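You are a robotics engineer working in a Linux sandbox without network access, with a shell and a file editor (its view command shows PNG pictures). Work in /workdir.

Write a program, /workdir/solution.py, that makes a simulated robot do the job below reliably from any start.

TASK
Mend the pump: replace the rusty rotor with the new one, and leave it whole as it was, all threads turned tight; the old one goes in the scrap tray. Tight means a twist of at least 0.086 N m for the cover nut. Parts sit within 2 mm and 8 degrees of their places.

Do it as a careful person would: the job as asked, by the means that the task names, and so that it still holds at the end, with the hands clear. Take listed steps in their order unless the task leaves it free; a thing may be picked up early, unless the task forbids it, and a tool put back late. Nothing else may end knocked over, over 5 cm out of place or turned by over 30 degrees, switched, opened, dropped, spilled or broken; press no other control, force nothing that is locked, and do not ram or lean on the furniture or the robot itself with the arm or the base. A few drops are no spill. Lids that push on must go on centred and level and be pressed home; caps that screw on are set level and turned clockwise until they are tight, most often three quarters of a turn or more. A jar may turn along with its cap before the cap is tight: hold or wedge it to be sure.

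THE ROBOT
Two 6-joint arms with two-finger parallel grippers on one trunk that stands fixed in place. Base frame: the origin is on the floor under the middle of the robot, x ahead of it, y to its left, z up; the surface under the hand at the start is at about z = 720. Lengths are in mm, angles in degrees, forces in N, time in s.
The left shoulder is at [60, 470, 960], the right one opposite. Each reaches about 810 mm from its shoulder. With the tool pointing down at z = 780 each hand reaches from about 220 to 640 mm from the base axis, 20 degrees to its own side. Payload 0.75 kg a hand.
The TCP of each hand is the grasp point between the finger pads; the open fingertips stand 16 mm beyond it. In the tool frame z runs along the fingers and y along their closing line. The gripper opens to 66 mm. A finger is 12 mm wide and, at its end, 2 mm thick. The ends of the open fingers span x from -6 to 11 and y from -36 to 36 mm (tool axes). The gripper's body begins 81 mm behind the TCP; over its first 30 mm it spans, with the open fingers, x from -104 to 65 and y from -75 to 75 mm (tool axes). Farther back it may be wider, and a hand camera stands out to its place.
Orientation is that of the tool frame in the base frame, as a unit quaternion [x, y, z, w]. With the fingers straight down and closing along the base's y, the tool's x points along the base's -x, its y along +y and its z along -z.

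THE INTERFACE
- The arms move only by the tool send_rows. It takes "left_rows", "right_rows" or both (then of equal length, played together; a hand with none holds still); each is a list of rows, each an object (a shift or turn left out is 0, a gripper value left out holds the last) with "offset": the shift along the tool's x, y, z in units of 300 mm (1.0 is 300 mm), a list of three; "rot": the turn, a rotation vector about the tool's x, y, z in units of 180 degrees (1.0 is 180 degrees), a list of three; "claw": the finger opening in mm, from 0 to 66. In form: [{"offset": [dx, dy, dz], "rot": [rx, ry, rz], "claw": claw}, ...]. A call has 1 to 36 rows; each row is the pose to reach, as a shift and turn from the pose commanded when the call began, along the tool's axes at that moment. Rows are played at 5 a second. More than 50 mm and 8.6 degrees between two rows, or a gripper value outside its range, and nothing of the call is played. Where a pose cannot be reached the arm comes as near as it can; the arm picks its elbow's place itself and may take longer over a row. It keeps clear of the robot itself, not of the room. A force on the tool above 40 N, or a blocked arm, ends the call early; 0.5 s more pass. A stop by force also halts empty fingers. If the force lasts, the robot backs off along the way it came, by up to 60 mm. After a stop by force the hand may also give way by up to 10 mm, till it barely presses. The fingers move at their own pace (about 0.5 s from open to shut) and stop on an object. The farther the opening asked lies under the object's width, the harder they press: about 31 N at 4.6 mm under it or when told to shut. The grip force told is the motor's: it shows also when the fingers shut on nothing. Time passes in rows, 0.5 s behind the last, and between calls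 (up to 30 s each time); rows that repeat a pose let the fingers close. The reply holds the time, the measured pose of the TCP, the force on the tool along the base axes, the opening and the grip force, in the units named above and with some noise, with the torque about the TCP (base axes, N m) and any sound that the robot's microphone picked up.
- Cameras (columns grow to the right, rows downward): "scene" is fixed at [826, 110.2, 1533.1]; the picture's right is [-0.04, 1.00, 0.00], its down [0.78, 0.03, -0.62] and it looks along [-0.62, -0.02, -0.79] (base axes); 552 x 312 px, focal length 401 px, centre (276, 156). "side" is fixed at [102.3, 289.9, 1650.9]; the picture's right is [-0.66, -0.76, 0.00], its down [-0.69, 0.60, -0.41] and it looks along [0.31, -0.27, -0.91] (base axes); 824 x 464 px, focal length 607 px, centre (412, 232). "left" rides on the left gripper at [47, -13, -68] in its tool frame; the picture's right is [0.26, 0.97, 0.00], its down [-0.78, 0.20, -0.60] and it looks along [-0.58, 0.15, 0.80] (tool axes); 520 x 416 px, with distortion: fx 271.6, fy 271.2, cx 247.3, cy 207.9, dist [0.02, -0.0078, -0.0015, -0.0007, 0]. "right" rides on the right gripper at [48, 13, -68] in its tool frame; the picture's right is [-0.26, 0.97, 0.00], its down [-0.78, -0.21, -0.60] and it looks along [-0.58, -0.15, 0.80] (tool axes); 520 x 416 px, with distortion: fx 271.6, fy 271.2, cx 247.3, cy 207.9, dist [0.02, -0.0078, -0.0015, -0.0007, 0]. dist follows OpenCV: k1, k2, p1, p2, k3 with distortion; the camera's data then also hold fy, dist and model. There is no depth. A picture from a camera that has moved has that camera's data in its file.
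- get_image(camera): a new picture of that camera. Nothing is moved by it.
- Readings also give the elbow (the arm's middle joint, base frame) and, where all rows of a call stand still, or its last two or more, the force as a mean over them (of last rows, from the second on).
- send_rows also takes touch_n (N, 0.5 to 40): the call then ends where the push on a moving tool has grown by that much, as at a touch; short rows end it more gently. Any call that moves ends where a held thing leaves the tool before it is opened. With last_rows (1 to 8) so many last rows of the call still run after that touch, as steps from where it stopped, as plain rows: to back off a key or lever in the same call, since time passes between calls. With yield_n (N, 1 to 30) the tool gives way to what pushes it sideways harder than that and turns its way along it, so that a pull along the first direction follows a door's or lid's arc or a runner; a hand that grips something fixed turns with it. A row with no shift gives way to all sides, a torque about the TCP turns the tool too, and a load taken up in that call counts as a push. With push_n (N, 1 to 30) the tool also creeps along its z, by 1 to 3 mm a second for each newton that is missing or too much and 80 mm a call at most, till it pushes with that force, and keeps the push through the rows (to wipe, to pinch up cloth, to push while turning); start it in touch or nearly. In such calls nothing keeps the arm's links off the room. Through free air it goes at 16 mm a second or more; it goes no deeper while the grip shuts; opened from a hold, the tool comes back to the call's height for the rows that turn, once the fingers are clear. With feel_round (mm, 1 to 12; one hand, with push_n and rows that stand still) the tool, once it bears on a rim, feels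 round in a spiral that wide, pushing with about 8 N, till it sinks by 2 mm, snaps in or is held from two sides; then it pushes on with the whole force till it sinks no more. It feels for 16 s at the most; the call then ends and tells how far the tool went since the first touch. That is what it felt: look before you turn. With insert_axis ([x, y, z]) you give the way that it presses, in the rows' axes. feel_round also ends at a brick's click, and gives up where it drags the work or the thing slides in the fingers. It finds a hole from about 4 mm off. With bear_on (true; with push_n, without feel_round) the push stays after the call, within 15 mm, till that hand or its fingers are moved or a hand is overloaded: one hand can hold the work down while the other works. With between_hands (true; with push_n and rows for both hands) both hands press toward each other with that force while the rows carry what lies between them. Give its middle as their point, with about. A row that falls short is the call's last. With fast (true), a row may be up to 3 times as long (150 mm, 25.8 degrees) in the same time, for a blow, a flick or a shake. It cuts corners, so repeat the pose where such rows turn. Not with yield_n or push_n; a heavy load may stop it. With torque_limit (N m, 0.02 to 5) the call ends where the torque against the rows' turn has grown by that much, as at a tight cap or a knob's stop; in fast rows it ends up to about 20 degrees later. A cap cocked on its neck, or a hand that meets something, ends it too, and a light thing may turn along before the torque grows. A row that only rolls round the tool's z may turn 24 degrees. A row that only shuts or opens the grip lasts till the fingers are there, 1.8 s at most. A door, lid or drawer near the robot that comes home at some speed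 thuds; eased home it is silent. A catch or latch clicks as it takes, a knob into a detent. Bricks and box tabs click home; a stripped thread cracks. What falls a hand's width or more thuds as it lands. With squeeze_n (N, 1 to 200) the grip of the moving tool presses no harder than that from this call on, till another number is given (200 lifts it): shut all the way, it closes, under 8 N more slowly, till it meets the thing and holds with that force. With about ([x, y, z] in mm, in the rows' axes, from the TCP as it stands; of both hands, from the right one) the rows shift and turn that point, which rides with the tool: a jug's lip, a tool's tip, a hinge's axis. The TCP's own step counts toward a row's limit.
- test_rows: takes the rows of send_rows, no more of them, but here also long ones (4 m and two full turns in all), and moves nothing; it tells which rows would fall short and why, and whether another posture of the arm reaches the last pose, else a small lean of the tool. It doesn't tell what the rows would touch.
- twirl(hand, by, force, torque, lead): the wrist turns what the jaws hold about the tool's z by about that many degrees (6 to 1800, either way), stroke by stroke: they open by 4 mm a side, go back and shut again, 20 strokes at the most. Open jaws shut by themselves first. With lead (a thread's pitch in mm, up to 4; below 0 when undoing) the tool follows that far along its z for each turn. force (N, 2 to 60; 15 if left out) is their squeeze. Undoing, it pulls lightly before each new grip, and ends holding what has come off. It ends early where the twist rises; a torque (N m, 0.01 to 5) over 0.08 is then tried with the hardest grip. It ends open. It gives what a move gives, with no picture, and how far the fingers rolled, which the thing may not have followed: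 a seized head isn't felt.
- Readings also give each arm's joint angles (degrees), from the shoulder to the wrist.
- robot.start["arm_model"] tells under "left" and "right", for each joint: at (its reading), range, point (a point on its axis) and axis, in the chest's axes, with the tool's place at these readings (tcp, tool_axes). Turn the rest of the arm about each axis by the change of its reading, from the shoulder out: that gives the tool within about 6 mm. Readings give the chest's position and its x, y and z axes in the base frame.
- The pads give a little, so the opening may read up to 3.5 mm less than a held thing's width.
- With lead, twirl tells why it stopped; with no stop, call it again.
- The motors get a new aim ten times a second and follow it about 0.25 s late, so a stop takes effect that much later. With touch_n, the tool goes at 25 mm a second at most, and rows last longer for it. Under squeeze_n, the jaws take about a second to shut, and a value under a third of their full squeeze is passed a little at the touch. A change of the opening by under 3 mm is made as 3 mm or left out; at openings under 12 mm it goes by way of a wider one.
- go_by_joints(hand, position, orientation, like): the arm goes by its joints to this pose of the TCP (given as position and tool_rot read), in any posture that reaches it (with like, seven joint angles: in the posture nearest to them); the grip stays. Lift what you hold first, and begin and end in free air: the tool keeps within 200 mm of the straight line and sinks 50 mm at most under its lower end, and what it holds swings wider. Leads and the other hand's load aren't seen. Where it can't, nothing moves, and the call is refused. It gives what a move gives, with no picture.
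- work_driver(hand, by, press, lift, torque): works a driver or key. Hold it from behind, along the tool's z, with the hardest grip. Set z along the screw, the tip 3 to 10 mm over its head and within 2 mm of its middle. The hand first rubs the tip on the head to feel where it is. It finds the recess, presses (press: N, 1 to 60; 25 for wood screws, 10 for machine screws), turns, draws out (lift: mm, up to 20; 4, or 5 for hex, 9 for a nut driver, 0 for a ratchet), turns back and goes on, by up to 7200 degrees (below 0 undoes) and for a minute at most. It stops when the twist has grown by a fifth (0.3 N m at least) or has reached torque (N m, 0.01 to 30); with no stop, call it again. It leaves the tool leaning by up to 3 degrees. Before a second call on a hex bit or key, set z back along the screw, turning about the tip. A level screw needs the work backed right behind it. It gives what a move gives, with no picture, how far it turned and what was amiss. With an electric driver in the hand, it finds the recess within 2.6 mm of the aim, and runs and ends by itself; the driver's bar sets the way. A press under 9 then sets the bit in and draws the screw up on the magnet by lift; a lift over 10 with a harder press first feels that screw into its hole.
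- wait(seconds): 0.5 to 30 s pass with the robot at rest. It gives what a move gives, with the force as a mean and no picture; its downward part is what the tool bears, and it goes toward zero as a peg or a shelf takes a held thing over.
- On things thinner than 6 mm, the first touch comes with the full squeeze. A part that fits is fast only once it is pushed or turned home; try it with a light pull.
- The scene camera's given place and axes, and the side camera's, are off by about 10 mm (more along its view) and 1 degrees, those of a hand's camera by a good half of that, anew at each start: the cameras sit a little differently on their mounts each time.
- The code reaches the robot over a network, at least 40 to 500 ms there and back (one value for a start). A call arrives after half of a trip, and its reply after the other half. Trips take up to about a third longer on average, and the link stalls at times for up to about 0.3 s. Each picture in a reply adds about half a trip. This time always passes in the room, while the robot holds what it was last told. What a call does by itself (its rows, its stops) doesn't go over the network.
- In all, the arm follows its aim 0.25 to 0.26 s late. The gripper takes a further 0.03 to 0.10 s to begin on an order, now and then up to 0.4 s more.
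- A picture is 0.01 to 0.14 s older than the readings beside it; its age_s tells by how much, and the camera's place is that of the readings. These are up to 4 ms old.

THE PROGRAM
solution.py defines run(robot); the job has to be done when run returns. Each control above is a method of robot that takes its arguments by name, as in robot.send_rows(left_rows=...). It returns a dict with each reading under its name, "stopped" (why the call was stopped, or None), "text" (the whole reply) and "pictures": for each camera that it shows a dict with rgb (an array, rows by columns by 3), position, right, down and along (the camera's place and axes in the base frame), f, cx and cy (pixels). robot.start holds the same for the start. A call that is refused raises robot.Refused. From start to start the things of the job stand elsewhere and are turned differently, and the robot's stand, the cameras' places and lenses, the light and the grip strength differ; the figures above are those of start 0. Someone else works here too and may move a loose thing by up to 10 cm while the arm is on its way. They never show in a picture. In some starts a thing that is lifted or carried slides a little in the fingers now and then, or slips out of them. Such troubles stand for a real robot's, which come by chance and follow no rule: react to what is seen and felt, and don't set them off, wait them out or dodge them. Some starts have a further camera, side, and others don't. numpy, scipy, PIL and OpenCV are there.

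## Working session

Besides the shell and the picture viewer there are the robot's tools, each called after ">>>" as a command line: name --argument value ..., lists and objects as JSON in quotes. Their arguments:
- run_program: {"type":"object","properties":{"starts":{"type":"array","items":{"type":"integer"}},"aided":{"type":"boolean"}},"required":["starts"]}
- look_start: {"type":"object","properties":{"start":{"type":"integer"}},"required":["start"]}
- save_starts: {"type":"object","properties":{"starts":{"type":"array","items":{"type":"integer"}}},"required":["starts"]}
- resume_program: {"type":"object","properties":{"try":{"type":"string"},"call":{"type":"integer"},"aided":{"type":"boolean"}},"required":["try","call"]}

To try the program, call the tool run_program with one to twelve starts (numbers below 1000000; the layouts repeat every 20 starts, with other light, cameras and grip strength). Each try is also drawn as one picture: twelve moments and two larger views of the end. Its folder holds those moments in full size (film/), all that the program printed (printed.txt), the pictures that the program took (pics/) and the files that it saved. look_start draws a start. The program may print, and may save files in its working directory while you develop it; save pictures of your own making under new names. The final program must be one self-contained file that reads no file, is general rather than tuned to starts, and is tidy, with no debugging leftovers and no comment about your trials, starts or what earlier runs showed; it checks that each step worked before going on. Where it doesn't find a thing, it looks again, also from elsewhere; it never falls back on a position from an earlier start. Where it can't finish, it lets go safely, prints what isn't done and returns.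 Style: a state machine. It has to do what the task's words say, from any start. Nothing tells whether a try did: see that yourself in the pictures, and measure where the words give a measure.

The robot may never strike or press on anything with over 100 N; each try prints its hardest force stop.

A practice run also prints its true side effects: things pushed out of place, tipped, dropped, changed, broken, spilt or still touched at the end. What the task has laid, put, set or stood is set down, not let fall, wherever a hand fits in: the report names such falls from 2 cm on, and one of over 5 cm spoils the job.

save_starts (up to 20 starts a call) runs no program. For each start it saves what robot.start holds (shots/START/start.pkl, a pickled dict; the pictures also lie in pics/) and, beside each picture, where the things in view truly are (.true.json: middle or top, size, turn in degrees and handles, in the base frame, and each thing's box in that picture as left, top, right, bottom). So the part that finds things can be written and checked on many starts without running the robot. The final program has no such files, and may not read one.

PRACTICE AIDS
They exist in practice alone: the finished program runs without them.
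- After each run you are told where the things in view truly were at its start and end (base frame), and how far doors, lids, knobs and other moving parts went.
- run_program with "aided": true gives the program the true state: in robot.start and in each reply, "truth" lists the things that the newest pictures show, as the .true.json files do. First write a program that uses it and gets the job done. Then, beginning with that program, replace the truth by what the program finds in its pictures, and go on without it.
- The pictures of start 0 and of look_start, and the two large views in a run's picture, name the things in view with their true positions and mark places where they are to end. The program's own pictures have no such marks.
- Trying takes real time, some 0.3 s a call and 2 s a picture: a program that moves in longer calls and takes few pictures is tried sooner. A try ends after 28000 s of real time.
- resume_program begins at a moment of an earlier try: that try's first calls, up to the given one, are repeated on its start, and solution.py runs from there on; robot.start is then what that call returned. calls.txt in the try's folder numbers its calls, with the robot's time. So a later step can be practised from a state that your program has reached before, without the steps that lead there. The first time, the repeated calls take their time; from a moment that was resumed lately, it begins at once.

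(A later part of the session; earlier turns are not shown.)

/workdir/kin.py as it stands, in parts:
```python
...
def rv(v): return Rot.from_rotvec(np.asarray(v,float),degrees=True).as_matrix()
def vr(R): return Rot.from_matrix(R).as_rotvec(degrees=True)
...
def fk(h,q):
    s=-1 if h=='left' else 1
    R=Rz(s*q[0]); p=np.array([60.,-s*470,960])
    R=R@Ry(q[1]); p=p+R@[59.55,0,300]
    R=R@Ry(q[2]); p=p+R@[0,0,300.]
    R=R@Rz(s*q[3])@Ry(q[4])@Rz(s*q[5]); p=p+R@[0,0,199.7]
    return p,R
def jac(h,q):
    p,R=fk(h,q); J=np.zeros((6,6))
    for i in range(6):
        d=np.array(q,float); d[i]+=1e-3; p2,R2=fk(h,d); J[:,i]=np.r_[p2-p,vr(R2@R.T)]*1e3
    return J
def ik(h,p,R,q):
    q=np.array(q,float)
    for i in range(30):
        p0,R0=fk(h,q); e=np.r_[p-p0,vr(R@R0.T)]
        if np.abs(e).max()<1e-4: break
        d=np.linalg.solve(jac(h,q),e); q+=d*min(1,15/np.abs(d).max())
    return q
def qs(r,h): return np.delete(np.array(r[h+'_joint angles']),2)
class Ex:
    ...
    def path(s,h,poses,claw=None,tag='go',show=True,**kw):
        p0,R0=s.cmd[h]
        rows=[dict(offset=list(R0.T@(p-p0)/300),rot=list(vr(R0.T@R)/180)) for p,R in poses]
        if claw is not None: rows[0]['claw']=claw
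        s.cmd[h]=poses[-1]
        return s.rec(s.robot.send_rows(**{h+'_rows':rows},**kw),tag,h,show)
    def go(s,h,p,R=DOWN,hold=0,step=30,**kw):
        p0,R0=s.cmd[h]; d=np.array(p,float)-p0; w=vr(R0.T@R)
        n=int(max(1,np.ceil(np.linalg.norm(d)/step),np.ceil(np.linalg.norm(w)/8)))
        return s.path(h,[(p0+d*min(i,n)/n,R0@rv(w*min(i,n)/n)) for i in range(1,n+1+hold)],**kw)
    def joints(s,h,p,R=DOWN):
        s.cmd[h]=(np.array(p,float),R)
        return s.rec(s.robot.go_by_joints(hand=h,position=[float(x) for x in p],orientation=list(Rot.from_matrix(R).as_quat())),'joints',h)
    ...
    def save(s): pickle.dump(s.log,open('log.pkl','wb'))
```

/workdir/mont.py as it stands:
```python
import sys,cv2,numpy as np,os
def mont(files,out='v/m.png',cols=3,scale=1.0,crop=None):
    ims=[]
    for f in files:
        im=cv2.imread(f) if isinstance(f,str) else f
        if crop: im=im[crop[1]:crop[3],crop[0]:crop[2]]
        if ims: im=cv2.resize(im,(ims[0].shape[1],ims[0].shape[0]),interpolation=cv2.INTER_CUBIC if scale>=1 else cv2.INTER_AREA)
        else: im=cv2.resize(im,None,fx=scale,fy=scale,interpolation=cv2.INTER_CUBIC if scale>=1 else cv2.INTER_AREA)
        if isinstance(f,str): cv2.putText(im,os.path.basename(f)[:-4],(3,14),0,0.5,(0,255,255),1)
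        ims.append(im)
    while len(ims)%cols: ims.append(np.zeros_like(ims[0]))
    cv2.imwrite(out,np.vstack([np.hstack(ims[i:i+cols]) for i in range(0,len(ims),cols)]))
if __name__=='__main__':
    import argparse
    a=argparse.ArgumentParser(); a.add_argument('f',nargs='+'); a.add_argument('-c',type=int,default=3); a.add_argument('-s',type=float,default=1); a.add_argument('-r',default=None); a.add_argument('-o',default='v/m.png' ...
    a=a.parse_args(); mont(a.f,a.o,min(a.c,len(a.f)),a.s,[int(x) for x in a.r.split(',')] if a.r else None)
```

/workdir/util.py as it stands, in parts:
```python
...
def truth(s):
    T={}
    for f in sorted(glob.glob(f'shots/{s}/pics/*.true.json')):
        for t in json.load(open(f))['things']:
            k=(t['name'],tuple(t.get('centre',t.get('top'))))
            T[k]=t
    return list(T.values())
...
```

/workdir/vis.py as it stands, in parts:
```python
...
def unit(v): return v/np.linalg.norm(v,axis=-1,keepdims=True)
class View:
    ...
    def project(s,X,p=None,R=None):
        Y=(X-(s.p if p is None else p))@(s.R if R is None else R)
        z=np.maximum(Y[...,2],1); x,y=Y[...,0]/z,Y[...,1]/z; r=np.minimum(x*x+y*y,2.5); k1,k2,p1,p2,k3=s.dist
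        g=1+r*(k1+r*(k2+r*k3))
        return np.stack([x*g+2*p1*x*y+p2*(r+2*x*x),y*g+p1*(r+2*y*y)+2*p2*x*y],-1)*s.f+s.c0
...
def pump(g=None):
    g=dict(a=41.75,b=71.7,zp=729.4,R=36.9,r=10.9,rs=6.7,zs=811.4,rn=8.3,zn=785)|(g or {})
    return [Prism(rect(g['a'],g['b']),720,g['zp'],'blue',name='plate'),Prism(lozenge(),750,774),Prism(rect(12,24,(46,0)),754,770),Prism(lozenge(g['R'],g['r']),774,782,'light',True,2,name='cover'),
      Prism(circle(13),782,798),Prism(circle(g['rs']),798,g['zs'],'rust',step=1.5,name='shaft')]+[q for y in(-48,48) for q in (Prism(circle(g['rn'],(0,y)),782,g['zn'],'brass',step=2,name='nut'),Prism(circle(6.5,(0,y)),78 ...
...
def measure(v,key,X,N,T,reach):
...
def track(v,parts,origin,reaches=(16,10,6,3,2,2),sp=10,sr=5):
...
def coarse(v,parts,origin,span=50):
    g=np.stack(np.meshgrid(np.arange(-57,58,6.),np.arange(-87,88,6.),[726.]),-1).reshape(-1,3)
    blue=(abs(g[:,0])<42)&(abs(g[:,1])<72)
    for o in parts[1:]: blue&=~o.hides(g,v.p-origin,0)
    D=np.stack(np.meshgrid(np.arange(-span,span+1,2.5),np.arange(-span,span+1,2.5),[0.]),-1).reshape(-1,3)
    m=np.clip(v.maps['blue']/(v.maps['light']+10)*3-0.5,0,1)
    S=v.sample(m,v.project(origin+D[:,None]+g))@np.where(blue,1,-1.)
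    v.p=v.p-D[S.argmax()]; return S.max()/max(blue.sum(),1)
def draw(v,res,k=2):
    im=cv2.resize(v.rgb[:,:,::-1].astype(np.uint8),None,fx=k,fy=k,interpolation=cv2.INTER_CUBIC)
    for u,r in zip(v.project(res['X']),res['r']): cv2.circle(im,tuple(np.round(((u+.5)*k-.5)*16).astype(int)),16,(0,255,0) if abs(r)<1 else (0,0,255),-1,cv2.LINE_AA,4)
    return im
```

```bash
cd /workdir; cat >> kin.py <<'E'
def qfine(r,h):
    q=qs(r,h); p,R=fk(h,q); J=jac(h,q); e=np.r_[r[h+'_position']-p,vr(Rot.from_quat(r[h+'_tool_rot']).as_matrix()@R.T)]
    W=np.array([10,10,10,10,10,10.]); A=np.r_[J*W[:,None],np.eye(6)*20]
    return q+np.linalg.lstsq(A,np.r_[e*W,np.zeros(6)],rcond=None)[0]
def tau(r,h):
    J=jac(h,qs(r,h)); J[:3]*=57.3/1000; return J.T@np.r_[r[h+'_contact_force'],r[h+'_torque']]
E
cat > t4.py <<'E'
from kin import *
for s,h in ((1,'left'),(9,'right'),(3,'right')):
  L=pickle.load(open(f'runs/004_start{s}/log.pkl','rb')); print('==',s,h)
  for t,j in ((4,4),(2,2),(2,4)):
    E=[e for e in L if e['tag']==f'ramp{t}' and e['h']==h]
    Q=np.array([qfine(e['r'],h) for e in E]); C=np.array([ik(h,*e['cmd'],q) for e,q in zip(E,Q)]); T=np.array([tau(e['r'],h) for e in E])
    for n,a in (('cmd',C[:,j]-C[0,j]),('q',Q[:,j]-C[0,j]),('tau',T[:,j])): print(t,j,n.ljust(3),''.join('%5d'%x for x in np.round(100*a)))
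E
python3 t4.py
```

```text
== 1 left
4 4 cmd     0    8   16   24   32   40   32   24   16    8    0   -8  -16  -24  -32  -40  -48  -56  -48  -40  -32  -24  -16   -8
4 4 q       6    2   12   19   20   20   21   21   20   21   21  -19  -21  -21  -22  -23  -23  -24  -23  -19  -20  -20  -21  -20
4 4 tau   -10   -4   50   43   48    1   11   46   43   40   42   -5    2    7    0   64   60   54   55   34    1    3   -6   -8
2 2 cmd     0   20   40   60   80   60   40   20    0  -20  -40  -60  -80 -100 -120 -100  -80  -60  -40  -20
2 2 q      32   34   37   96   98   98  101   81   78   61   59  -15  -23  -42  -56  -54  -61  -55  -37  -36
2 2 tau   -59   16 -141 -138   32 -123  114  177  140   34  141  144  157  168  -13  205  -21 -165   87  -47
2 4 cmd     0    0    0    0    0    0    0    0    0    0    0    0    0    0    0    0    0    0    0    0
2 4 q     -21    4    9  -12   30   10    3   20   20   -9   -9   28   30   31  -12    8   10    6   26   27
2 4 tau   -29    8  -50  -61   14  -65   60   83   70   20   74   78   88   85    1  100    4  -69   52  -17
== 9 right
4 4 cmd     0    8   16   24   32   40   32   24   16    8    0   -8  -16  -24  -32  -40  -48  -56  -48  -40  -32  -24  -16   -8
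4 4 q      35   32   13   12    9    5   12   13   14   17   10    9    8   11  -37  -35  -34  -35  -35  -36  -36  -37  -35  -36
4 4 tau   -15  -17  -16    6   31   -5    6   13    4   19   21  115   96  100   23   61   27   68   53   82   49   -4    1  -13
2 2 cmd     0   20   40   60   80   60   40   20    0  -20  -40  -60  -80 -100 -120 -100  -80  -60  -40  -20
2 2 q      34   37   41   64   86   87   68   50   46    0   -2  -30  -46  -78  -81  -82  -75  -73  -33  -31
2 2 tau    74  -96    6  -87 -140   35  216  198   59  158   98  221  112  140  123    7 -121  -37  -71  -76
2 4 cmd     0    0    0    0    0    0    0    0    0    0    0    0    0    0    0    0    0    0    0    0
2 4 q     -27  -25    1    2  -17  -16    5   27   24   23   23   25   21   36   36   35    5    6   -5   -4
2 4 tau    48  -35    9  -34  -40   50  122  113   50  109   73  122   73   87   71   27  -64  -16  -19  -46
== 3 right
4 4 cmd     0    8   16   24   32   40   32   24   16    8    0   -8  -16  -24  -32  -40  -48  -56  -48  -40  -32  -24  -16   -8
4 4 q       4    3    3   51   50   51   51   47   47   49   50   49  -20  -19  -19  -20  -21  -13  -32  -41  -40  -41  -51  -52
4 4 tau    39   67   44  167   20   13    6  -15  112  111   94   64  -68   59   53   48   35  147 -109  -63  -23    0   64   50
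2 2 cmd     0   20   40   60   80   60   40   20    0  -20  -40  -60  -80 -100 -120 -100  -80  -60  -40  -20
2 2 q     120  119  118  126  117  118   97   32    9  -13  -10  -41  -47 -106 -139 -152 -125  -62  -52  -57
2 2 tau    52   49  -17 -127  130  -79  171  -12    8  -82   53   11  108  -79  210   82 -102 -115  221  -42
2 4 cmd     0    0    0    0    0    0    0    0    0    0    0    0    0    0    0    0    0    0    0    0
2 4 q     -52  -52  -31  -33   27    8    6   40   38   35   28   26   27   38   40   46   34   15   36   39
2 4 tau    22    7  -17  -90   73  -58  125    2   25  -27   54   24  101  -33  162   61  -45  -85  153  -19
```

```bash
cd /workdir; cat kin.py - > solution.py <<'E'
def run(robot):
    E=Ex(robot); h='right'
    E.rec0=E.rec; E.rec=lambda r,t,h,show=False:E.rec0(r,t,h,False)
    E.joints('left',[330,330,1030])
    for k,P in enumerate((np.array([420,-28,860.]),np.array([340.,-100,850]))):
        E.joints(h,P+[0,0,40]); E.go(h,P); E.go(h,P+[0,0,10])
        q=ik(h,*E.cmd[h],qs(E.r,h))
        for j,st,n,m in ((4,0.08,4,2),(4,0.08,4,6),(0,0.05,5,2),(2,0.2,5,4)):
            for sg in [1]*n+[-1]*2*n+[1]*n:
                q[j]+=sg*st
                E.path(h,[fk(h,q+[0,0.3*(-1)**i,0,0,0,0]) for i in range(m)]+[fk(h,q)],tag=f'{k} {j} {m}',show=False)
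    E.save()
E
cat > t4.py <<'E'
from kin import *
L=pickle.load(open(f'runs/006_start3/log.pkl','rb')); h='right'
for t in sorted({e['tag'] for e in L}-{'go','joints'}):
    j=int(t[2]); E=[e for e in L if e['tag']==t]
    Q=np.array([qfine(e['r'],h) for e in E]); C=np.array([ik(h,*e['cmd'],q) for e,q in zip(E,Q)]); T=np.array([tau(e['r'],h) for e in E])
    for n,a in (('cmd',C[:,j]-C[0,j]),('q',Q[:,j]-C[0,j]),('tau',T[:,2] if j else T[:,0])): print(t,n.ljust(3),''.join('%5d'%x for x in np.round(100*a)))
E
```

```text
(no output)
```

>>> run_program --starts '[3]' --aided true

```text
start 3: the program ran to its end; ended at 254 s after 151 calls; force stops 0; side effects: none; picture: runs/006_start3/film.png
truly, at the start (base frame, mm): rotor middle [425.0, -210.0, 751.0], turned 125.0 degrees; pump cover middle [420.0, 20.0, 786.0], turned -90.0 degrees; cover nut middle [420.0, 68.0, 788.0], turned -90.0 degrees; cover nut middle [420.0, -28.0, 788.0], turned -90.0 degrees; rusty rotor middle [420.0, 20.0, 781.0], turned -90.0 degrees; scrap top [460.0, 190.0, 724.0], turned -90.0 degrees; rotor rest middle [490.0, -150.0, 731.0], turned -90.0 degrees; leaflet middle [684.0, -62.0, 853.0], turned -90.0 degrees; scrap tray middle [460.0, 190.0, 735.0], turned -90.0 degrees; folded blue shorts middle [379.0, -462.0, 744.0], turned -89.0 degrees; folded blue shorts middle [383.0, -458.0, 728.0], turned -91.0 degrees; kitchen roll middle [670.0, 220.0, 835.0], turned 90.0 degrees
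truly, at the end (base frame, mm): rotor middle [425.0, -210.0, 751.0], turned 125.0 degrees; pump cover middle [420.0, 20.0, 786.0], turned -90.0 degrees; cover nut middle [420.0, 68.0, 788.0], turned -90.0 degrees; cover nut middle [420.0, -28.0, 788.0], turned -90.0 degrees; rusty rotor middle [420.0, 20.0, 781.0], turned -90.0 degrees; scrap top [460.0, 190.0, 724.0], turned -90.0 degrees; rotor rest middle [490.0, -150.0, 731.0], turned -90.0 degrees; scrap tray middle [460.0, 190.0, 735.0], turned -90.0 degrees; leaflet middle [684.0, -62.0, 853.0], turned -90.0 degrees; folded blue shorts middle [383.0, -458.0, 728.0], turned -91.0 degrees; folded blue shorts middle [379.0, -462.0, 744.0], turned -89.0 degrees; kitchen roll middle [670.0, 220.0, 835.0], turned 90.0 degrees
```

```bash
cd /workdir; python3 t4.py
```

```text
0 0 2 cmd     0    5   10   15   20   15   10    5    0   -5  -10  -15  -20  -25  -30  -25  -20  -15  -10   -5
0 0 2 q      -4   -3   -2    5   13   12   12    6    5    5   -1  -13  -13  -15  -24  -23  -24  -23  -19  -19
0 0 2 tau   -39   10   12   -7  -38  -29    1   -3  -27   -7    3  -24   -5   23   12    9   -7    5  -59   11
0 2 4 cmd     0   20   40   60   80   60   40   20    0  -20  -40  -60  -80 -100 -120 -100  -80  -60  -40  -20
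0 2 4 q      94   70   61   78  120   14  -30   16   29   93   22  -21  -80  -53  -91  -19  -63  -15   22   52
0 2 4 tau  -182  -48 -143  -73   62  203 -153   19  -51 -182   93  128  -36   16   41 -160 -168  -43   -2   69
0 4 2 cmd     0    8   16   24   16    8    0   -8  -16  -24  -32  -40  -32  -24  -16   -8
0 4 2 q     -39  -32   10   18   30   30   18  -38   10  -36  -50   -9    0  -10  -38    1
0 4 2 tau  -156  131  187  -31  -11   53   98 -140   13  -21  -46  159 -161  -95 -117    6
0 4 6 cmd     0    8   16   24   16    8    0   -8  -16  -24  -32  -40  -32  -24  -16   -8
0 4 6 q      13    4  -20   53   68   20   44   -1   39   42   19   10  -17  -19  -43   39
0 4 6 tau    15   10 -162    3  211  -20 -109  164  154 -119   12  111 -120  122   81    3
1 0 2 cmd     0    5   10   15   20   15   10    5    0   -5  -10  -15  -20  -25  -30  -25  -20  -15  -10   -5
1 0 2 q     -13  -12  -14    1   14   16   15    5    4  -12  -12  -12  -18  -31  -31  -32  -31  -30  -31  -30
1 0 2 tau     1   30  -14   26   10    6   -1   15   -3  -27   -8   22   42  -16   29  -11   20    3    2   -8
1 2 4 cmd     0   20   40   60   80   60   40   20    0  -20  -40  -60  -80 -100 -120 -100  -80  -60  -40  -20
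1 2 4 q      19   18   28   62   85   84   73   38   39   11  -21  -27  -42  -55  -66  -61  -59  -49  -19    9
1 2 4 tau    69   -4   22   10  -70   33   40   88   36   53   -7   33    0  155   99  -50  -64   -1 -115  -59
1 4 2 cmd     0    8   16   24   16    8    0   -8  -16  -24  -32  -40  -32  -24  -16   -8
1 4 2 q      -5   -2    8   34   27   28   19    7  -16    5   -6  -34  -55  -25   10   11
1 4 2 tau   -33   48   -7   36   72   77   98  -76   35   44   65 -140   41  -63   49  -27
1 4 6 cmd     0    8   16   24   16    8    0   -8  -16  -24  -32  -40  -32  -24  -16   -8
1 4 6 q      16   10   -2   48   46   27   26    1    0   -4  -16  -11  -23  -30  -33  -13
1 4 6 tau   -29 -119   -7  106  -29  -69  -58   40   -6   83  113  -60   17  -25   38   82
```

```bash
cd /workdir
cat > t6.py <<'E'
from kin import *; from vis import *; from util import truth
np.set_printoptions(linewidth=200,suppress=True,precision=2)
D={}
for s in (1,9,14,3):
  L=pickle.load(open(f'runs/004_start{s}/log.pkl','rb')); O=np.array([t['centre'] for t in truth(s) if t['name']=='pump cover'][0])*[1,1,0]
  for h in('left','right'):
    out=[]; last=None
    for e in L:
      if 'pic' not in e or e['h']!=h: continue
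      v=View(e['pic']); parts=pump(); q=qfine(e['r'],h); p,R=fk(h,q)
      if last is None: coarse(v,parts,O)
      else: v.p=p+last[0]+last[1]@(v.p-p); v.R=last[1]@v.R; coarse(v,parts,O,20)
      res=track(v,parts,O); res=track(v,parts,O,(6,3,2,2)); Q=v.R@v.R0.T; d=v.p+Q@(p-v.p0)-p
      if last is None: last=d,Q
      if s==9 or len(out)==0 or np.median(abs(res['r']))>0.3: print(s,h,e['n'],q.round(0),'dtcp',d,vr(Q),len(res['r']),round(np.median(abs(res['r'])),2),R.T@(v.p0-p),vr(R.T@v.R0))
      out.append(dict(q=q,p=v.p,R=v.R,p0=v.p0,R0=v.R0,tag=e['tag'],w=e['r'][h+'_width'],pic=e['pic'],med=np.median(abs(res['r'])),n=len(res['r'])))
    D[s,h]=out
pickle.dump(D,open('v/t6.pkl','wb'))
E
python3 t6.py
```

```text
1 left 4 [58. 29. 84.  0. 68. 58.] dtcp [ 8.08  9.58 -4.82] [ 3.28 -2.07 -1.23] 222 0.12 [ 47.4  -13.47 -67.62] [-31.17 -24.08  72.46]
1 right 126 [60. 35. 72.  0. 74. 60.] dtcp [ 4.89 -1.83  5.85] [-1.03  0.62  3.17] 245 0.15 [ 47.42  13.36 -68.26] [-25.75 -33.48 100.87]
9 left 4 [58. 28. 83. -0. 68. 58.] dtcp [  0.76  -3.99 -10.84] [-0.14 -0.39 -4.73] 243 0.14 [ 46.67 -12.49 -67.36] [-31.19 -24.01  72.35]
9 left 6 [58. 29. 83. -0. 69. 58.] dtcp [  0.67  -4.02 -10.69] [-0.14 -0.3  -4.75] 236 0.15 [ 46.8  -12.48 -67.25] [-31.18 -24.04  72.36]
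9 left 8 [58. 29. 84. -0. 68. 58.] dtcp [  0.5   -3.99 -10.68] [-0.16 -0.39 -4.72] 231 0.13 [ 46.79 -12.5  -67.35] [-31.2  -23.98  72.37]
9 left 10 [58. 29. 84.  0. 68. 58.] dtcp [  0.56  -3.75 -10.86] [-0.17 -0.35 -4.76] 246 0.14 [ 46.73 -12.39 -67.7 ] [-31.19 -23.99  72.34]
9 left 12 [58. 29. 84. -0. 68. 58.] dtcp [  0.4   -3.69 -10.9 ] [-0.19 -0.39 -4.75] 258 0.13 [ 46.62 -12.48 -67.7 ] [-31.18 -23.99  72.34]
9 left 14 [58. 29. 84. -0. 68. 58.] dtcp [  0.63  -3.68 -11.01] [-0.17 -0.29 -4.77] 258 0.18 [ 46.62 -12.5  -67.69] [-31.18 -23.97  72.34]
9 left 17 [58. 29. 84.  0. 68.  8.] dtcp [ -2.33  -4.22 -10.85] [-0.07 -0.16 -4.6 ] 234 0.15 [ 47.21 -11.92 -67.46] [-31.17 -23.98  72.33]
9 left 19 [ 58.  29.  84.   0.  68. -42.] dtcp [ -4.34  -3.34 -10.3 ] [ 0.69  0.08 -4.63] 263 0.22 [ 48.24 -11.82 -67.72] [-31.17 -24.    72.34]
9 left 21 [58. 29. 84.  0. 68. 98.] dtcp [  1.12  -2.58 -11.45] [ 0.32 -0.91 -4.46] 164 0.16 [ 46.59 -13.19 -67.49] [-31.19 -24.01  72.37]
9 left 23 [55. 24. 97. 11. 50. 48.] dtcp [ 0.02 -6.47 -9.8 ] [-0.15 -1.27 -4.52] 246 0.18 [ 46.71 -12.4  -67.42] [-31.21 -24.06  72.36]
9 left 25 [ 64.  25.  92. -15.  58.  71.] dtcp [ 2.89 -4.19 -9.89] [ 0.93 -0.43 -4.74] 188 0.14 [ 46.71 -12.51 -67.41] [-31.21 -24.02  72.4 ]
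9 left 27 [58. 29. 84. -0. 68. 58.] dtcp [  0.48  -3.93 -11.16] [-0.09 -0.39 -4.67] 226 0.15 [ 46.77 -12.61 -67.85] [-31.19 -24.01  72.4 ]
9 right 126 [60. 35. 73.  0. 73. 60.] dtcp [-0.38  6.56  5.31] [-2.52 -0.68 -6.86] 260 0.16 [ 48.49  12.94 -68.62] [-25.75 -33.39 100.77]
9 right 128 [60. 36. 72. -0. 73. 61.] dtcp [-0.39  6.84  5.41] [-2.53 -0.69 -6.92] 271 0.14 [ 48.36  12.54 -68.47] [-25.76 -33.38 100.78]
9 right 130 [60. 36. 72. -0. 73. 61.] dtcp [-0.41  6.82  5.34] [-2.52 -0.7  -6.91] 272 0.15 [ 48.38  12.56 -68.55] [-25.74 -33.36 100.78]
9 right 132 [60. 36. 72.  0. 73. 61.] dtcp [-0.09  6.82  5.38] [-2.54 -0.58 -6.84] 274 0.15 [ 48.37  12.57 -68.46] [-25.78 -33.41 100.74]
9 right 134 [60. 36. 72.  0. 73. 61.] dtcp [-0.29  6.75  5.44] [-2.53 -0.64 -6.88] 274 0.15 [ 48.38  12.6  -68.45] [-25.75 -33.39 100.77]
9 right 136 [60. 36. 72.  0. 73. 61.] dtcp [-0.28  6.74  5.39] [-2.57 -0.62 -6.87] 274 0.15 [ 48.25  12.72 -68.49] [-25.74 -33.41 100.74]
9 right 139 [60. 36. 72.  0. 73. 11.] dtcp [-6.27 -1.89  6.01] [-2.13 -0.96 -6.97] 241 0.14 [ 47.89  13.39 -68.41] [-25.71 -33.43 100.76]
9 right 141 [ 60.  36.  72.   0.  73. -39.] dtcp [-4.16 -9.81  6.95] [-2.56 -1.3  -6.99] 301 0.15 [ 47.32  13.28 -68.76] [-25.67 -33.39 100.77]
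9 right 143 [ 60.  36.  72.   0.  73. 100.] dtcp [6.5  8.4  4.99] [-2.62 -0.83 -7.  ] 175 0.1 [ 47.93  12.42 -68.49] [-25.72 -33.36 100.82]
9 right 145 [57. 30. 87. 10. 54. 53.] dtcp [-1.98  4.53  6.58] [-2.57  1.29 -6.55] 282 0.14 [ 48.25  12.94 -68.24] [-25.73 -33.4  100.76]
9 right 147 [ 66.  31.  81. -15.  63.  72.] dtcp [-2.37  6.68  4.08] [-0.42 -1.21 -6.84] 160 0.13 [ 48.18  12.7  -68.44] [-25.74 -33.4  100.78]
9 right 149 [61. 35. 72. -0. 73. 61.] dtcp [-0.52  6.88  5.43] [-2.49 -0.59 -6.92] 262 0.18 [ 47.97  12.76 -68.26] [-25.72 -33.41 100.83]
14 left 4 [56. 43. 58.  0. 80. 56.] dtcp [10.56  8.36  0.87] [ 5.11 -1.65 -5.24] 221 0.13 [ 48.33 -12.22 -67.54] [-31.12 -23.98  72.46]
14 right 126 [52. 33. 77. -0. 71. 52.] dtcp [ 7.57 -8.21 -1.32] [-0.97  2.92 -1.74] 239 0.13 [ 47.14  11.8  -68.44] [-25.63 -33.44 100.8 ]
3 left 4 [49. 41. 63.  0. 78. 49.] dtcp [-14.98 -14.38  10.54] [-0.49 -1.83 -1.34] 270 0.2 [ 44.68 -11.3  -64.35] [-31.22 -24.06  72.37]
3 right 126 [52. 49. 47.  0. 84. 51.] dtcp [ 2.82  3.61 -1.33] [-0.47 -1.59  1.08] 255 0.17 [ 48.37  11.92 -68.62] [-25.71 -33.42 100.88]
```

```bash
cd /workdir; cat > t7.py <<'E'
from kin import *; from scipy.optimize import least_squares
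np.set_printoptions(linewidth=200,suppress=True,precision=2)
D=pickle.load(open('v/t6.pkl','rb')); M={}
for (s,h),out in D.items():
    out=out[4:]
    p,R=fk(h,out[0]['q']); m0=R.T@(out[0]['p0']-p); M0=R.T@out[0]['R0']
    def res(x):
        r=[]
        for o in out:
            p,R=fk(h,o['q']+x[:6]); p=p+x[6:9]; R=rv(x[9:12])@R; c=p+R@(m0+x[12:15]); C=R@rv(x[15:18])@M0
            r.append(np.r_[c+C[:,2]*130-o['p']-o['R'][:,2]*130,vr(C@o['R'].T)])
        return np.array(r)
    for name,sq,sr in (('joint',3,.01),('rot',.01,3),('both',1,3)):
        sg=np.r_[[sq]*6,[30]*3,[sr]*3,[10]*3,[.7]*3]
        f=least_squares(lambda y:np.r_[(res(y*sg)/[.3,.3,.3,.1,.1,.1]).ravel(),y],np.zeros(18)); x=f.x*sg
        print(s,h,name.ljust(5),round(f.cost),np.sqrt((res(x)**2).mean(0)),'mount',m0+x[12:15],x[15:], x[:12].round(1) if name=='both' else '')
    M[s,h]=(m0+x[12:15],rv(x[15:18])@M0)
pickle.dump(M,open('v/t7.pkl','wb'))
E
python3 t7.py; python3 mont.py $(for s in 9 14 1; do ls runs/004_start$s/pics/*right.png | sed -n '2p;5p;7p'; done) -c 3 -s 2.2 -r 130,105,370,235
```

```text
1 left joint 23 [0.17 0.13 0.38 0.11 0.11 0.09] mount [ 44.17  -7.92 -64.55] [ 0.3  -0.02 -0.08] 
1 left rot   199 [1.11 0.66 1.23 0.15 0.16 0.25] mount [ 43.75  -9.96 -57.63] [ 0.32 -0.   -3.3 ] 
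1 left both  28 [0.15 0.13 0.36 0.11 0.11 0.09] mount [ 44.09  -8.17 -64.27] [ 0.32 -0.   -0.51] [ 0.3 -0.1  0.7 -3.3  1.4  1.   2.  -7.9  0.6  0.3 -0.5 -1.1]
1 right joint 27 [0.2  0.23 0.21 0.16 0.14 0.05] mount [ 43.54  11.33 -75.02] [-0.61  0.79 -0.09] 
1 right rot   51 [0.39 0.19 0.51 0.18 0.17 0.11] mount [ 43.71  10.56 -72.12] [-0.6   0.8  -0.92] 
1 right both  28 [0.19 0.2  0.23 0.16 0.14 0.05] mount [ 43.61  10.97 -74.92] [-0.61  0.8  -0.53] [-0.   0.3 -0.  -0.9  0.9 -1.1  0.7  3.8  2.6 -0.1 -0.2  1.3]
9 left joint 24 [0.15 0.19 0.32 0.13 0.11 0.09] mount [ 45.75 -14.18 -56.5 ] [ 0.55 -0.08  0.23] 
9 left rot   34 [0.11 0.15 0.32 0.14 0.11 0.09] mount [ 46.44 -11.69 -57.  ] [ 0.58 -0.07  3.28] 
9 left both  25 [0.11 0.14 0.3  0.13 0.1  0.09] mount [ 45.98 -13.33 -56.42] [ 0.57 -0.07  1.22] [-0.   0.3 -0.1 -0.1 -0.2 -2.5 -1.5 -1.4  2.8  0.4 -0.4 -1. ]
9 right joint 41 [0.22 0.31 0.37 0.17 0.16 0.08] mount [ 54.12  22.35 -77.54] [0.25 0.08 0.36] 
9 right rot   131 [0.59 0.22 0.59 0.19 0.24 0.1 ] mount [ 50.96  28.47 -74.47] [0.22 0.16 7.31] 
9 right both  54 [0.21 0.24 0.31 0.18 0.15 0.07] mount [ 53.21  24.23 -77.51] [0.22 0.13 2.44] [-0.2  0.4  0.5 -1.   1.   5.1  3.2  5.2  3.  -0.1 -0.7  0.4]
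14 left joint 27 [0.21 0.17 0.34 0.12 0.14 0.09] mount [ 44.93  -9.83 -69.63] [-0.01 -0.06  0.18] 
14 left rot   259 [0.94 0.56 1.49 0.21 0.19 0.42] mount [ 45.06  -8.82 -60.86] [ 0.   -0.03  0.86] 
14 left both  39 [0.18 0.19 0.33 0.12 0.13 0.1 ] mount [ 45.05  -9.1  -68.94] [ 0.01 -0.06  1.01] [ 0.4  0.1  0.3 -3.8  2.6 -2.1  4.7 -7.   0.3  0.7 -0.2 -1. ]
14 right joint 35 [0.19 0.26 0.35 0.19 0.13 0.09] mount [ 40.69  11.41 -65.7 ] [0.05 0.33 0.03] 
14 right rot   123 [0.26 0.92 0.78 0.23 0.19 0.21] mount [ 40.69  11.12 -60.18] [ 0.08  0.35 -0.15] 
14 right both  37 [0.18 0.24 0.32 0.18 0.14 0.08] mount [ 40.63  11.51 -65.58] [0.03 0.35 0.25] [-0.  -0.1  0.8  2.   1.7  0.5 12.8 -3.   4.9 -0.2 -0.4 -0.3]
3 left joint 30 [0.19 0.21 0.31 0.15 0.12 0.09] mount [ 56.87 -19.21 -77.28] [0.6  1.05 0.02] 
3 left rot   129 [0.37 0.82 0.88 0.16 0.16 0.28] mount [ 56.5  -20.27 -82.17] [ 0.67  1.03 -1.08] 
3 left both  34 [0.2  0.21 0.31 0.15 0.11 0.1 ] mount [ 56.86 -19.23 -77.69] [ 0.61  1.05 -0.01] [  0.1   0.4  -0.1  -2.3  -2.    0.1 -10.8  -5.4   2.3  -0.1  -0.3  -0.7]
3 right joint 27 [0.16 0.17 0.25 0.15 0.11 0.13] mount [ 44.37   9.44 -67.4 ] [-0.13  0.64  0.02] 
3 right rot   92 [0.37 0.66 0.86 0.15 0.14 0.19] mount [ 44.09  10.38 -69.13] [-0.19  0.66  1.38] 
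3 right both  29 [0.17 0.15 0.26 0.15 0.11 0.12] mount [ 44.33   9.52 -67.75] [-0.14  0.65  0.17] [ 0.1  0.7 -0.2 -2.1 -1.2  0.3 -8.3  6.5  5.5  0.  -0.4  1.1]
```

View /workdir/v/m.png

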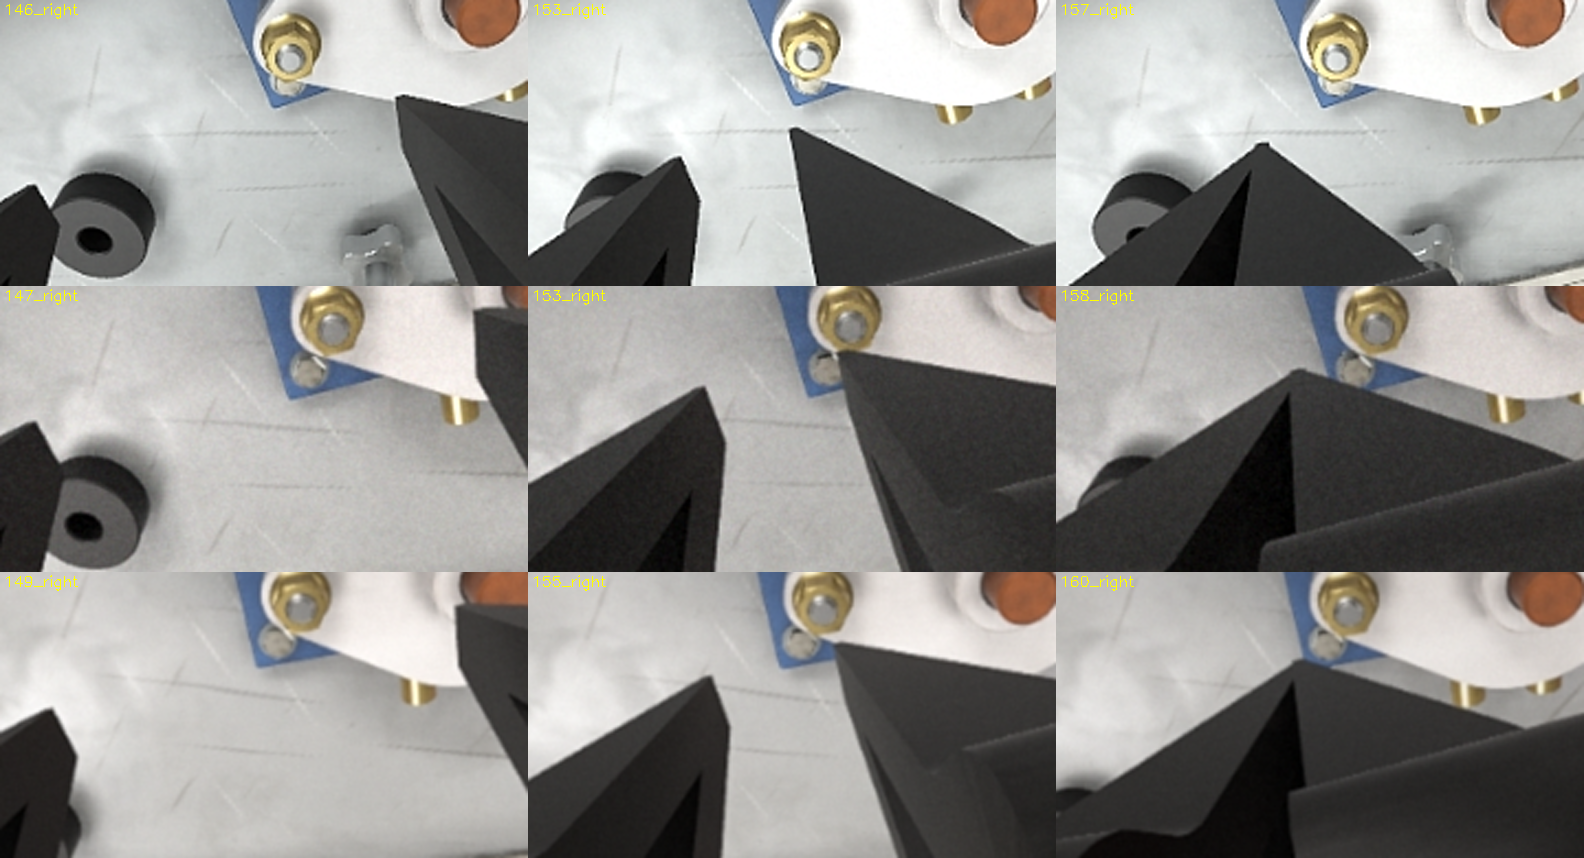

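```bash
cd /workdir
cat > t8.py <<'E'
from kin import *; from vis import *; from scipy.optimize import least_squares; from mont import mont
np.set_printoptions(linewidth=200,suppress=True,precision=2)
D=pickle.load(open('v/t6.pkl','rb')); M=pickle.load(open('v/t7.pkl','rb'))
V={k:[(View(o['pic']),o['w']) for o in out if o['tag']=='w' and o['w']>15] for k,out in D.items()}
for k in V:
    for v,w in V[k]: v.p,v.R=M[k]; v.maps['free']=np.ones((v.h,v.w),np.float32); v.maps['dark']=-v.maps['light']
def tri(obs):
    f=least_squares(lambda x:np.concatenate([V[s,'right'][0][0].project(np.array([x[0],sg*(w/2+x[1]),x[2]]))-(np.array(u)/2.2+[130,105]) for s,w,sg,u in obs]),[0,0,16.]); print(f.x,f.fun); return f.x
A=tri([(9,66,1,(397,97)),(9,20,1,(262,128)),(9,20,-1,(154,157)),(14,20,-1,(177,101)),(14,20,1,(310,66)),(9,66,-1,(36,184))])
B=tri([(9,66,1,(402,148)),(9,20,-1,(172,200)),(14,20,-1,(198,154)),(14,66,1,(477,92)),(14,66,-1,(62,184))])
def verts(g,w,sg):
    xa,xb,zt,y0,t0,sa,sb,si,so=g; L=22
    return np.array([(x+s*d,sg*(w/2+y+k*d),zt-d) for d in(0,L) for x,s in((xa,sa),(xb,sb)) for y,k in((y0,si),(y0+t0,so))])
def fedges(v,P):
    uv=v.project(P); idx=cv2.convexHull(uv.astype(np.float32),returnPoints=False)[:,0]; W=[];T=[]
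    for i,j in zip(idx,np.roll(idx,-1)):
        l=np.linalg.norm(uv[i]-uv[j])
        if (i>3 and j>3) or l<8: continue
        for t in np.arange(2.5,l-2.4,2)/l:
            w=np.zeros(8); w[i],w[j]=1-t,t; W.append(w); T.append(unit(P[j]-P[i]))
    W=np.array(W); X=W@P
    return W,X,unit(X-P.mean(0)),np.array(T)
g=np.array([A[0],B[0],(A[2]+B[2])/2,0,1.5,0.2,-0.2,0,0.5]); keys=list(V); dm=np.zeros((8,6))
for reach in (15,10,8,5,3,2,2):
    obs=[]
    for n,k in enumerate(keys):
        for v,w in V[k]:
            for sg in(-1,1):
                W,X,N,T=fedges(v,verts(g,w,sg)); ok,uv,nn=measure(v,'dark',X,N,T,reach); obs.append((n,k,v,w,sg,W[ok],uv[ok],nn[ok]))
    def res(x):
        g=x[:9]; dm=x[9:].reshape(8,6); Rs=[rv(dm[n,3:])@M[k][1] for n,k in enumerate(keys)]
        return np.concatenate([((v.project(W@verts(g,w,sg),M[k][0]+dm[n,:3],Rs[n])-uv)*nn).sum(1) for n,k,v,w,sg,W,uv,nn in obs])
    x=np.r_[g,dm.ravel()]; pw=np.r_[[.01]*9,np.tile([2,1,1,6,6,1.5],8)]
    for it in range(3):
        r=res(x); J=np.array([(res(x+e*1e-3)-r)*1e3 for e in np.eye(len(x))]).T; sc=reach/5; w_=1/(1+(r/sc)**2)/(5*sc)**2
        x=x-np.linalg.solve(J.T@(J*w_[:,None])+np.diag(pw**2),J.T@(w_*r)+pw**2*x)
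    g=x[:9]; dm=x[9:].reshape(8,6); print(reach,g.round(3).tolist(),np.median(abs(res(x))))
    for n,k in enumerate(keys):
        for v,w in V[k]: v.p,v.R=M[k][0]+dm[n,:3],rv(dm[n,3:])@M[k][1]
print(dm)
ims=[]
for i in (24,28,32,44,48,54):
    X=np.concatenate([o[5]@verts(g,o[3],o[4]) for o in obs[i:i+2]]); v=obs[i][2]; r=((v.project(X)-np.concatenate([o[6] for o in obs[i:i+2]]))*np.concatenate([o[7] for o in obs[i:i+2]])).sum(1)
    ims.append(draw(v,dict(X=X,r=r),1)[80:330])
mont(ims)
E
python3 t8.py
```

```text
[ 7.59  0.11 15.82] [-1.84 -3.56 -0.75 -0.81 -0.79 -0.37 -0.27  1.46  0.63  1.73  0.69  1.73]
[-1.04 -0.7  14.26] [-1.74 -3.99  0.79 -0.81  0.7   1.76  0.68 -0.44 -0.17  2.95]
15 [8.038, -1.987, 15.233, -0.192, 1.757, 0.189, -0.314, 0.077, 0.456] 0.3658322067982819
10 [7.933, -2.046, 15.519, -0.101, 1.691, 0.193, -0.347, 0.094, 0.448] 0.24652754347216974
8 [7.897, -2.045, 15.561, -0.083, 1.727, 0.195, -0.348, 0.094, 0.44] 0.19467148073994864
5 [7.88, -2.045, 15.604, -0.064, 1.711, 0.197, -0.347, 0.093, 0.436] 0.13595106183357306
3 [7.854, -2.065, 15.631, -0.053, 1.703, 0.197, -0.347, 0.092, 0.433] 0.10941428756274763
2 [7.821, -2.088, 15.63, -0.05, 1.716, 0.198, -0.347, 0.092, 0.432] 0.10090797941794061
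2 [7.811, -2.098, 15.626, -0.051, 1.719, 0.198, -0.348, 0.092, 0.432] 0.09868882807677787
[[-0.2   0.02  0.79 -0.03 -0.    0.25]
 [ 0.03  0.49  0.56 -0.   -0.    0.26]
 [-0.28 -1.24 -0.96  0.05 -0.03 -1.32]
 [ 0.6  -1.05  0.24  0.13  0.1  -1.7 ]
 [-0.38 -0.87 -0.27  0.05 -0.05 -0.94]
 [ 0.09  0.29 -1.42  0.06 -0.03 -0.22]
 [-0.   -0.32  0.37  0.04  0.01 -0.26]
 [ 0.14  0.12  0.69  0.01  0.03 -0.18]]
```

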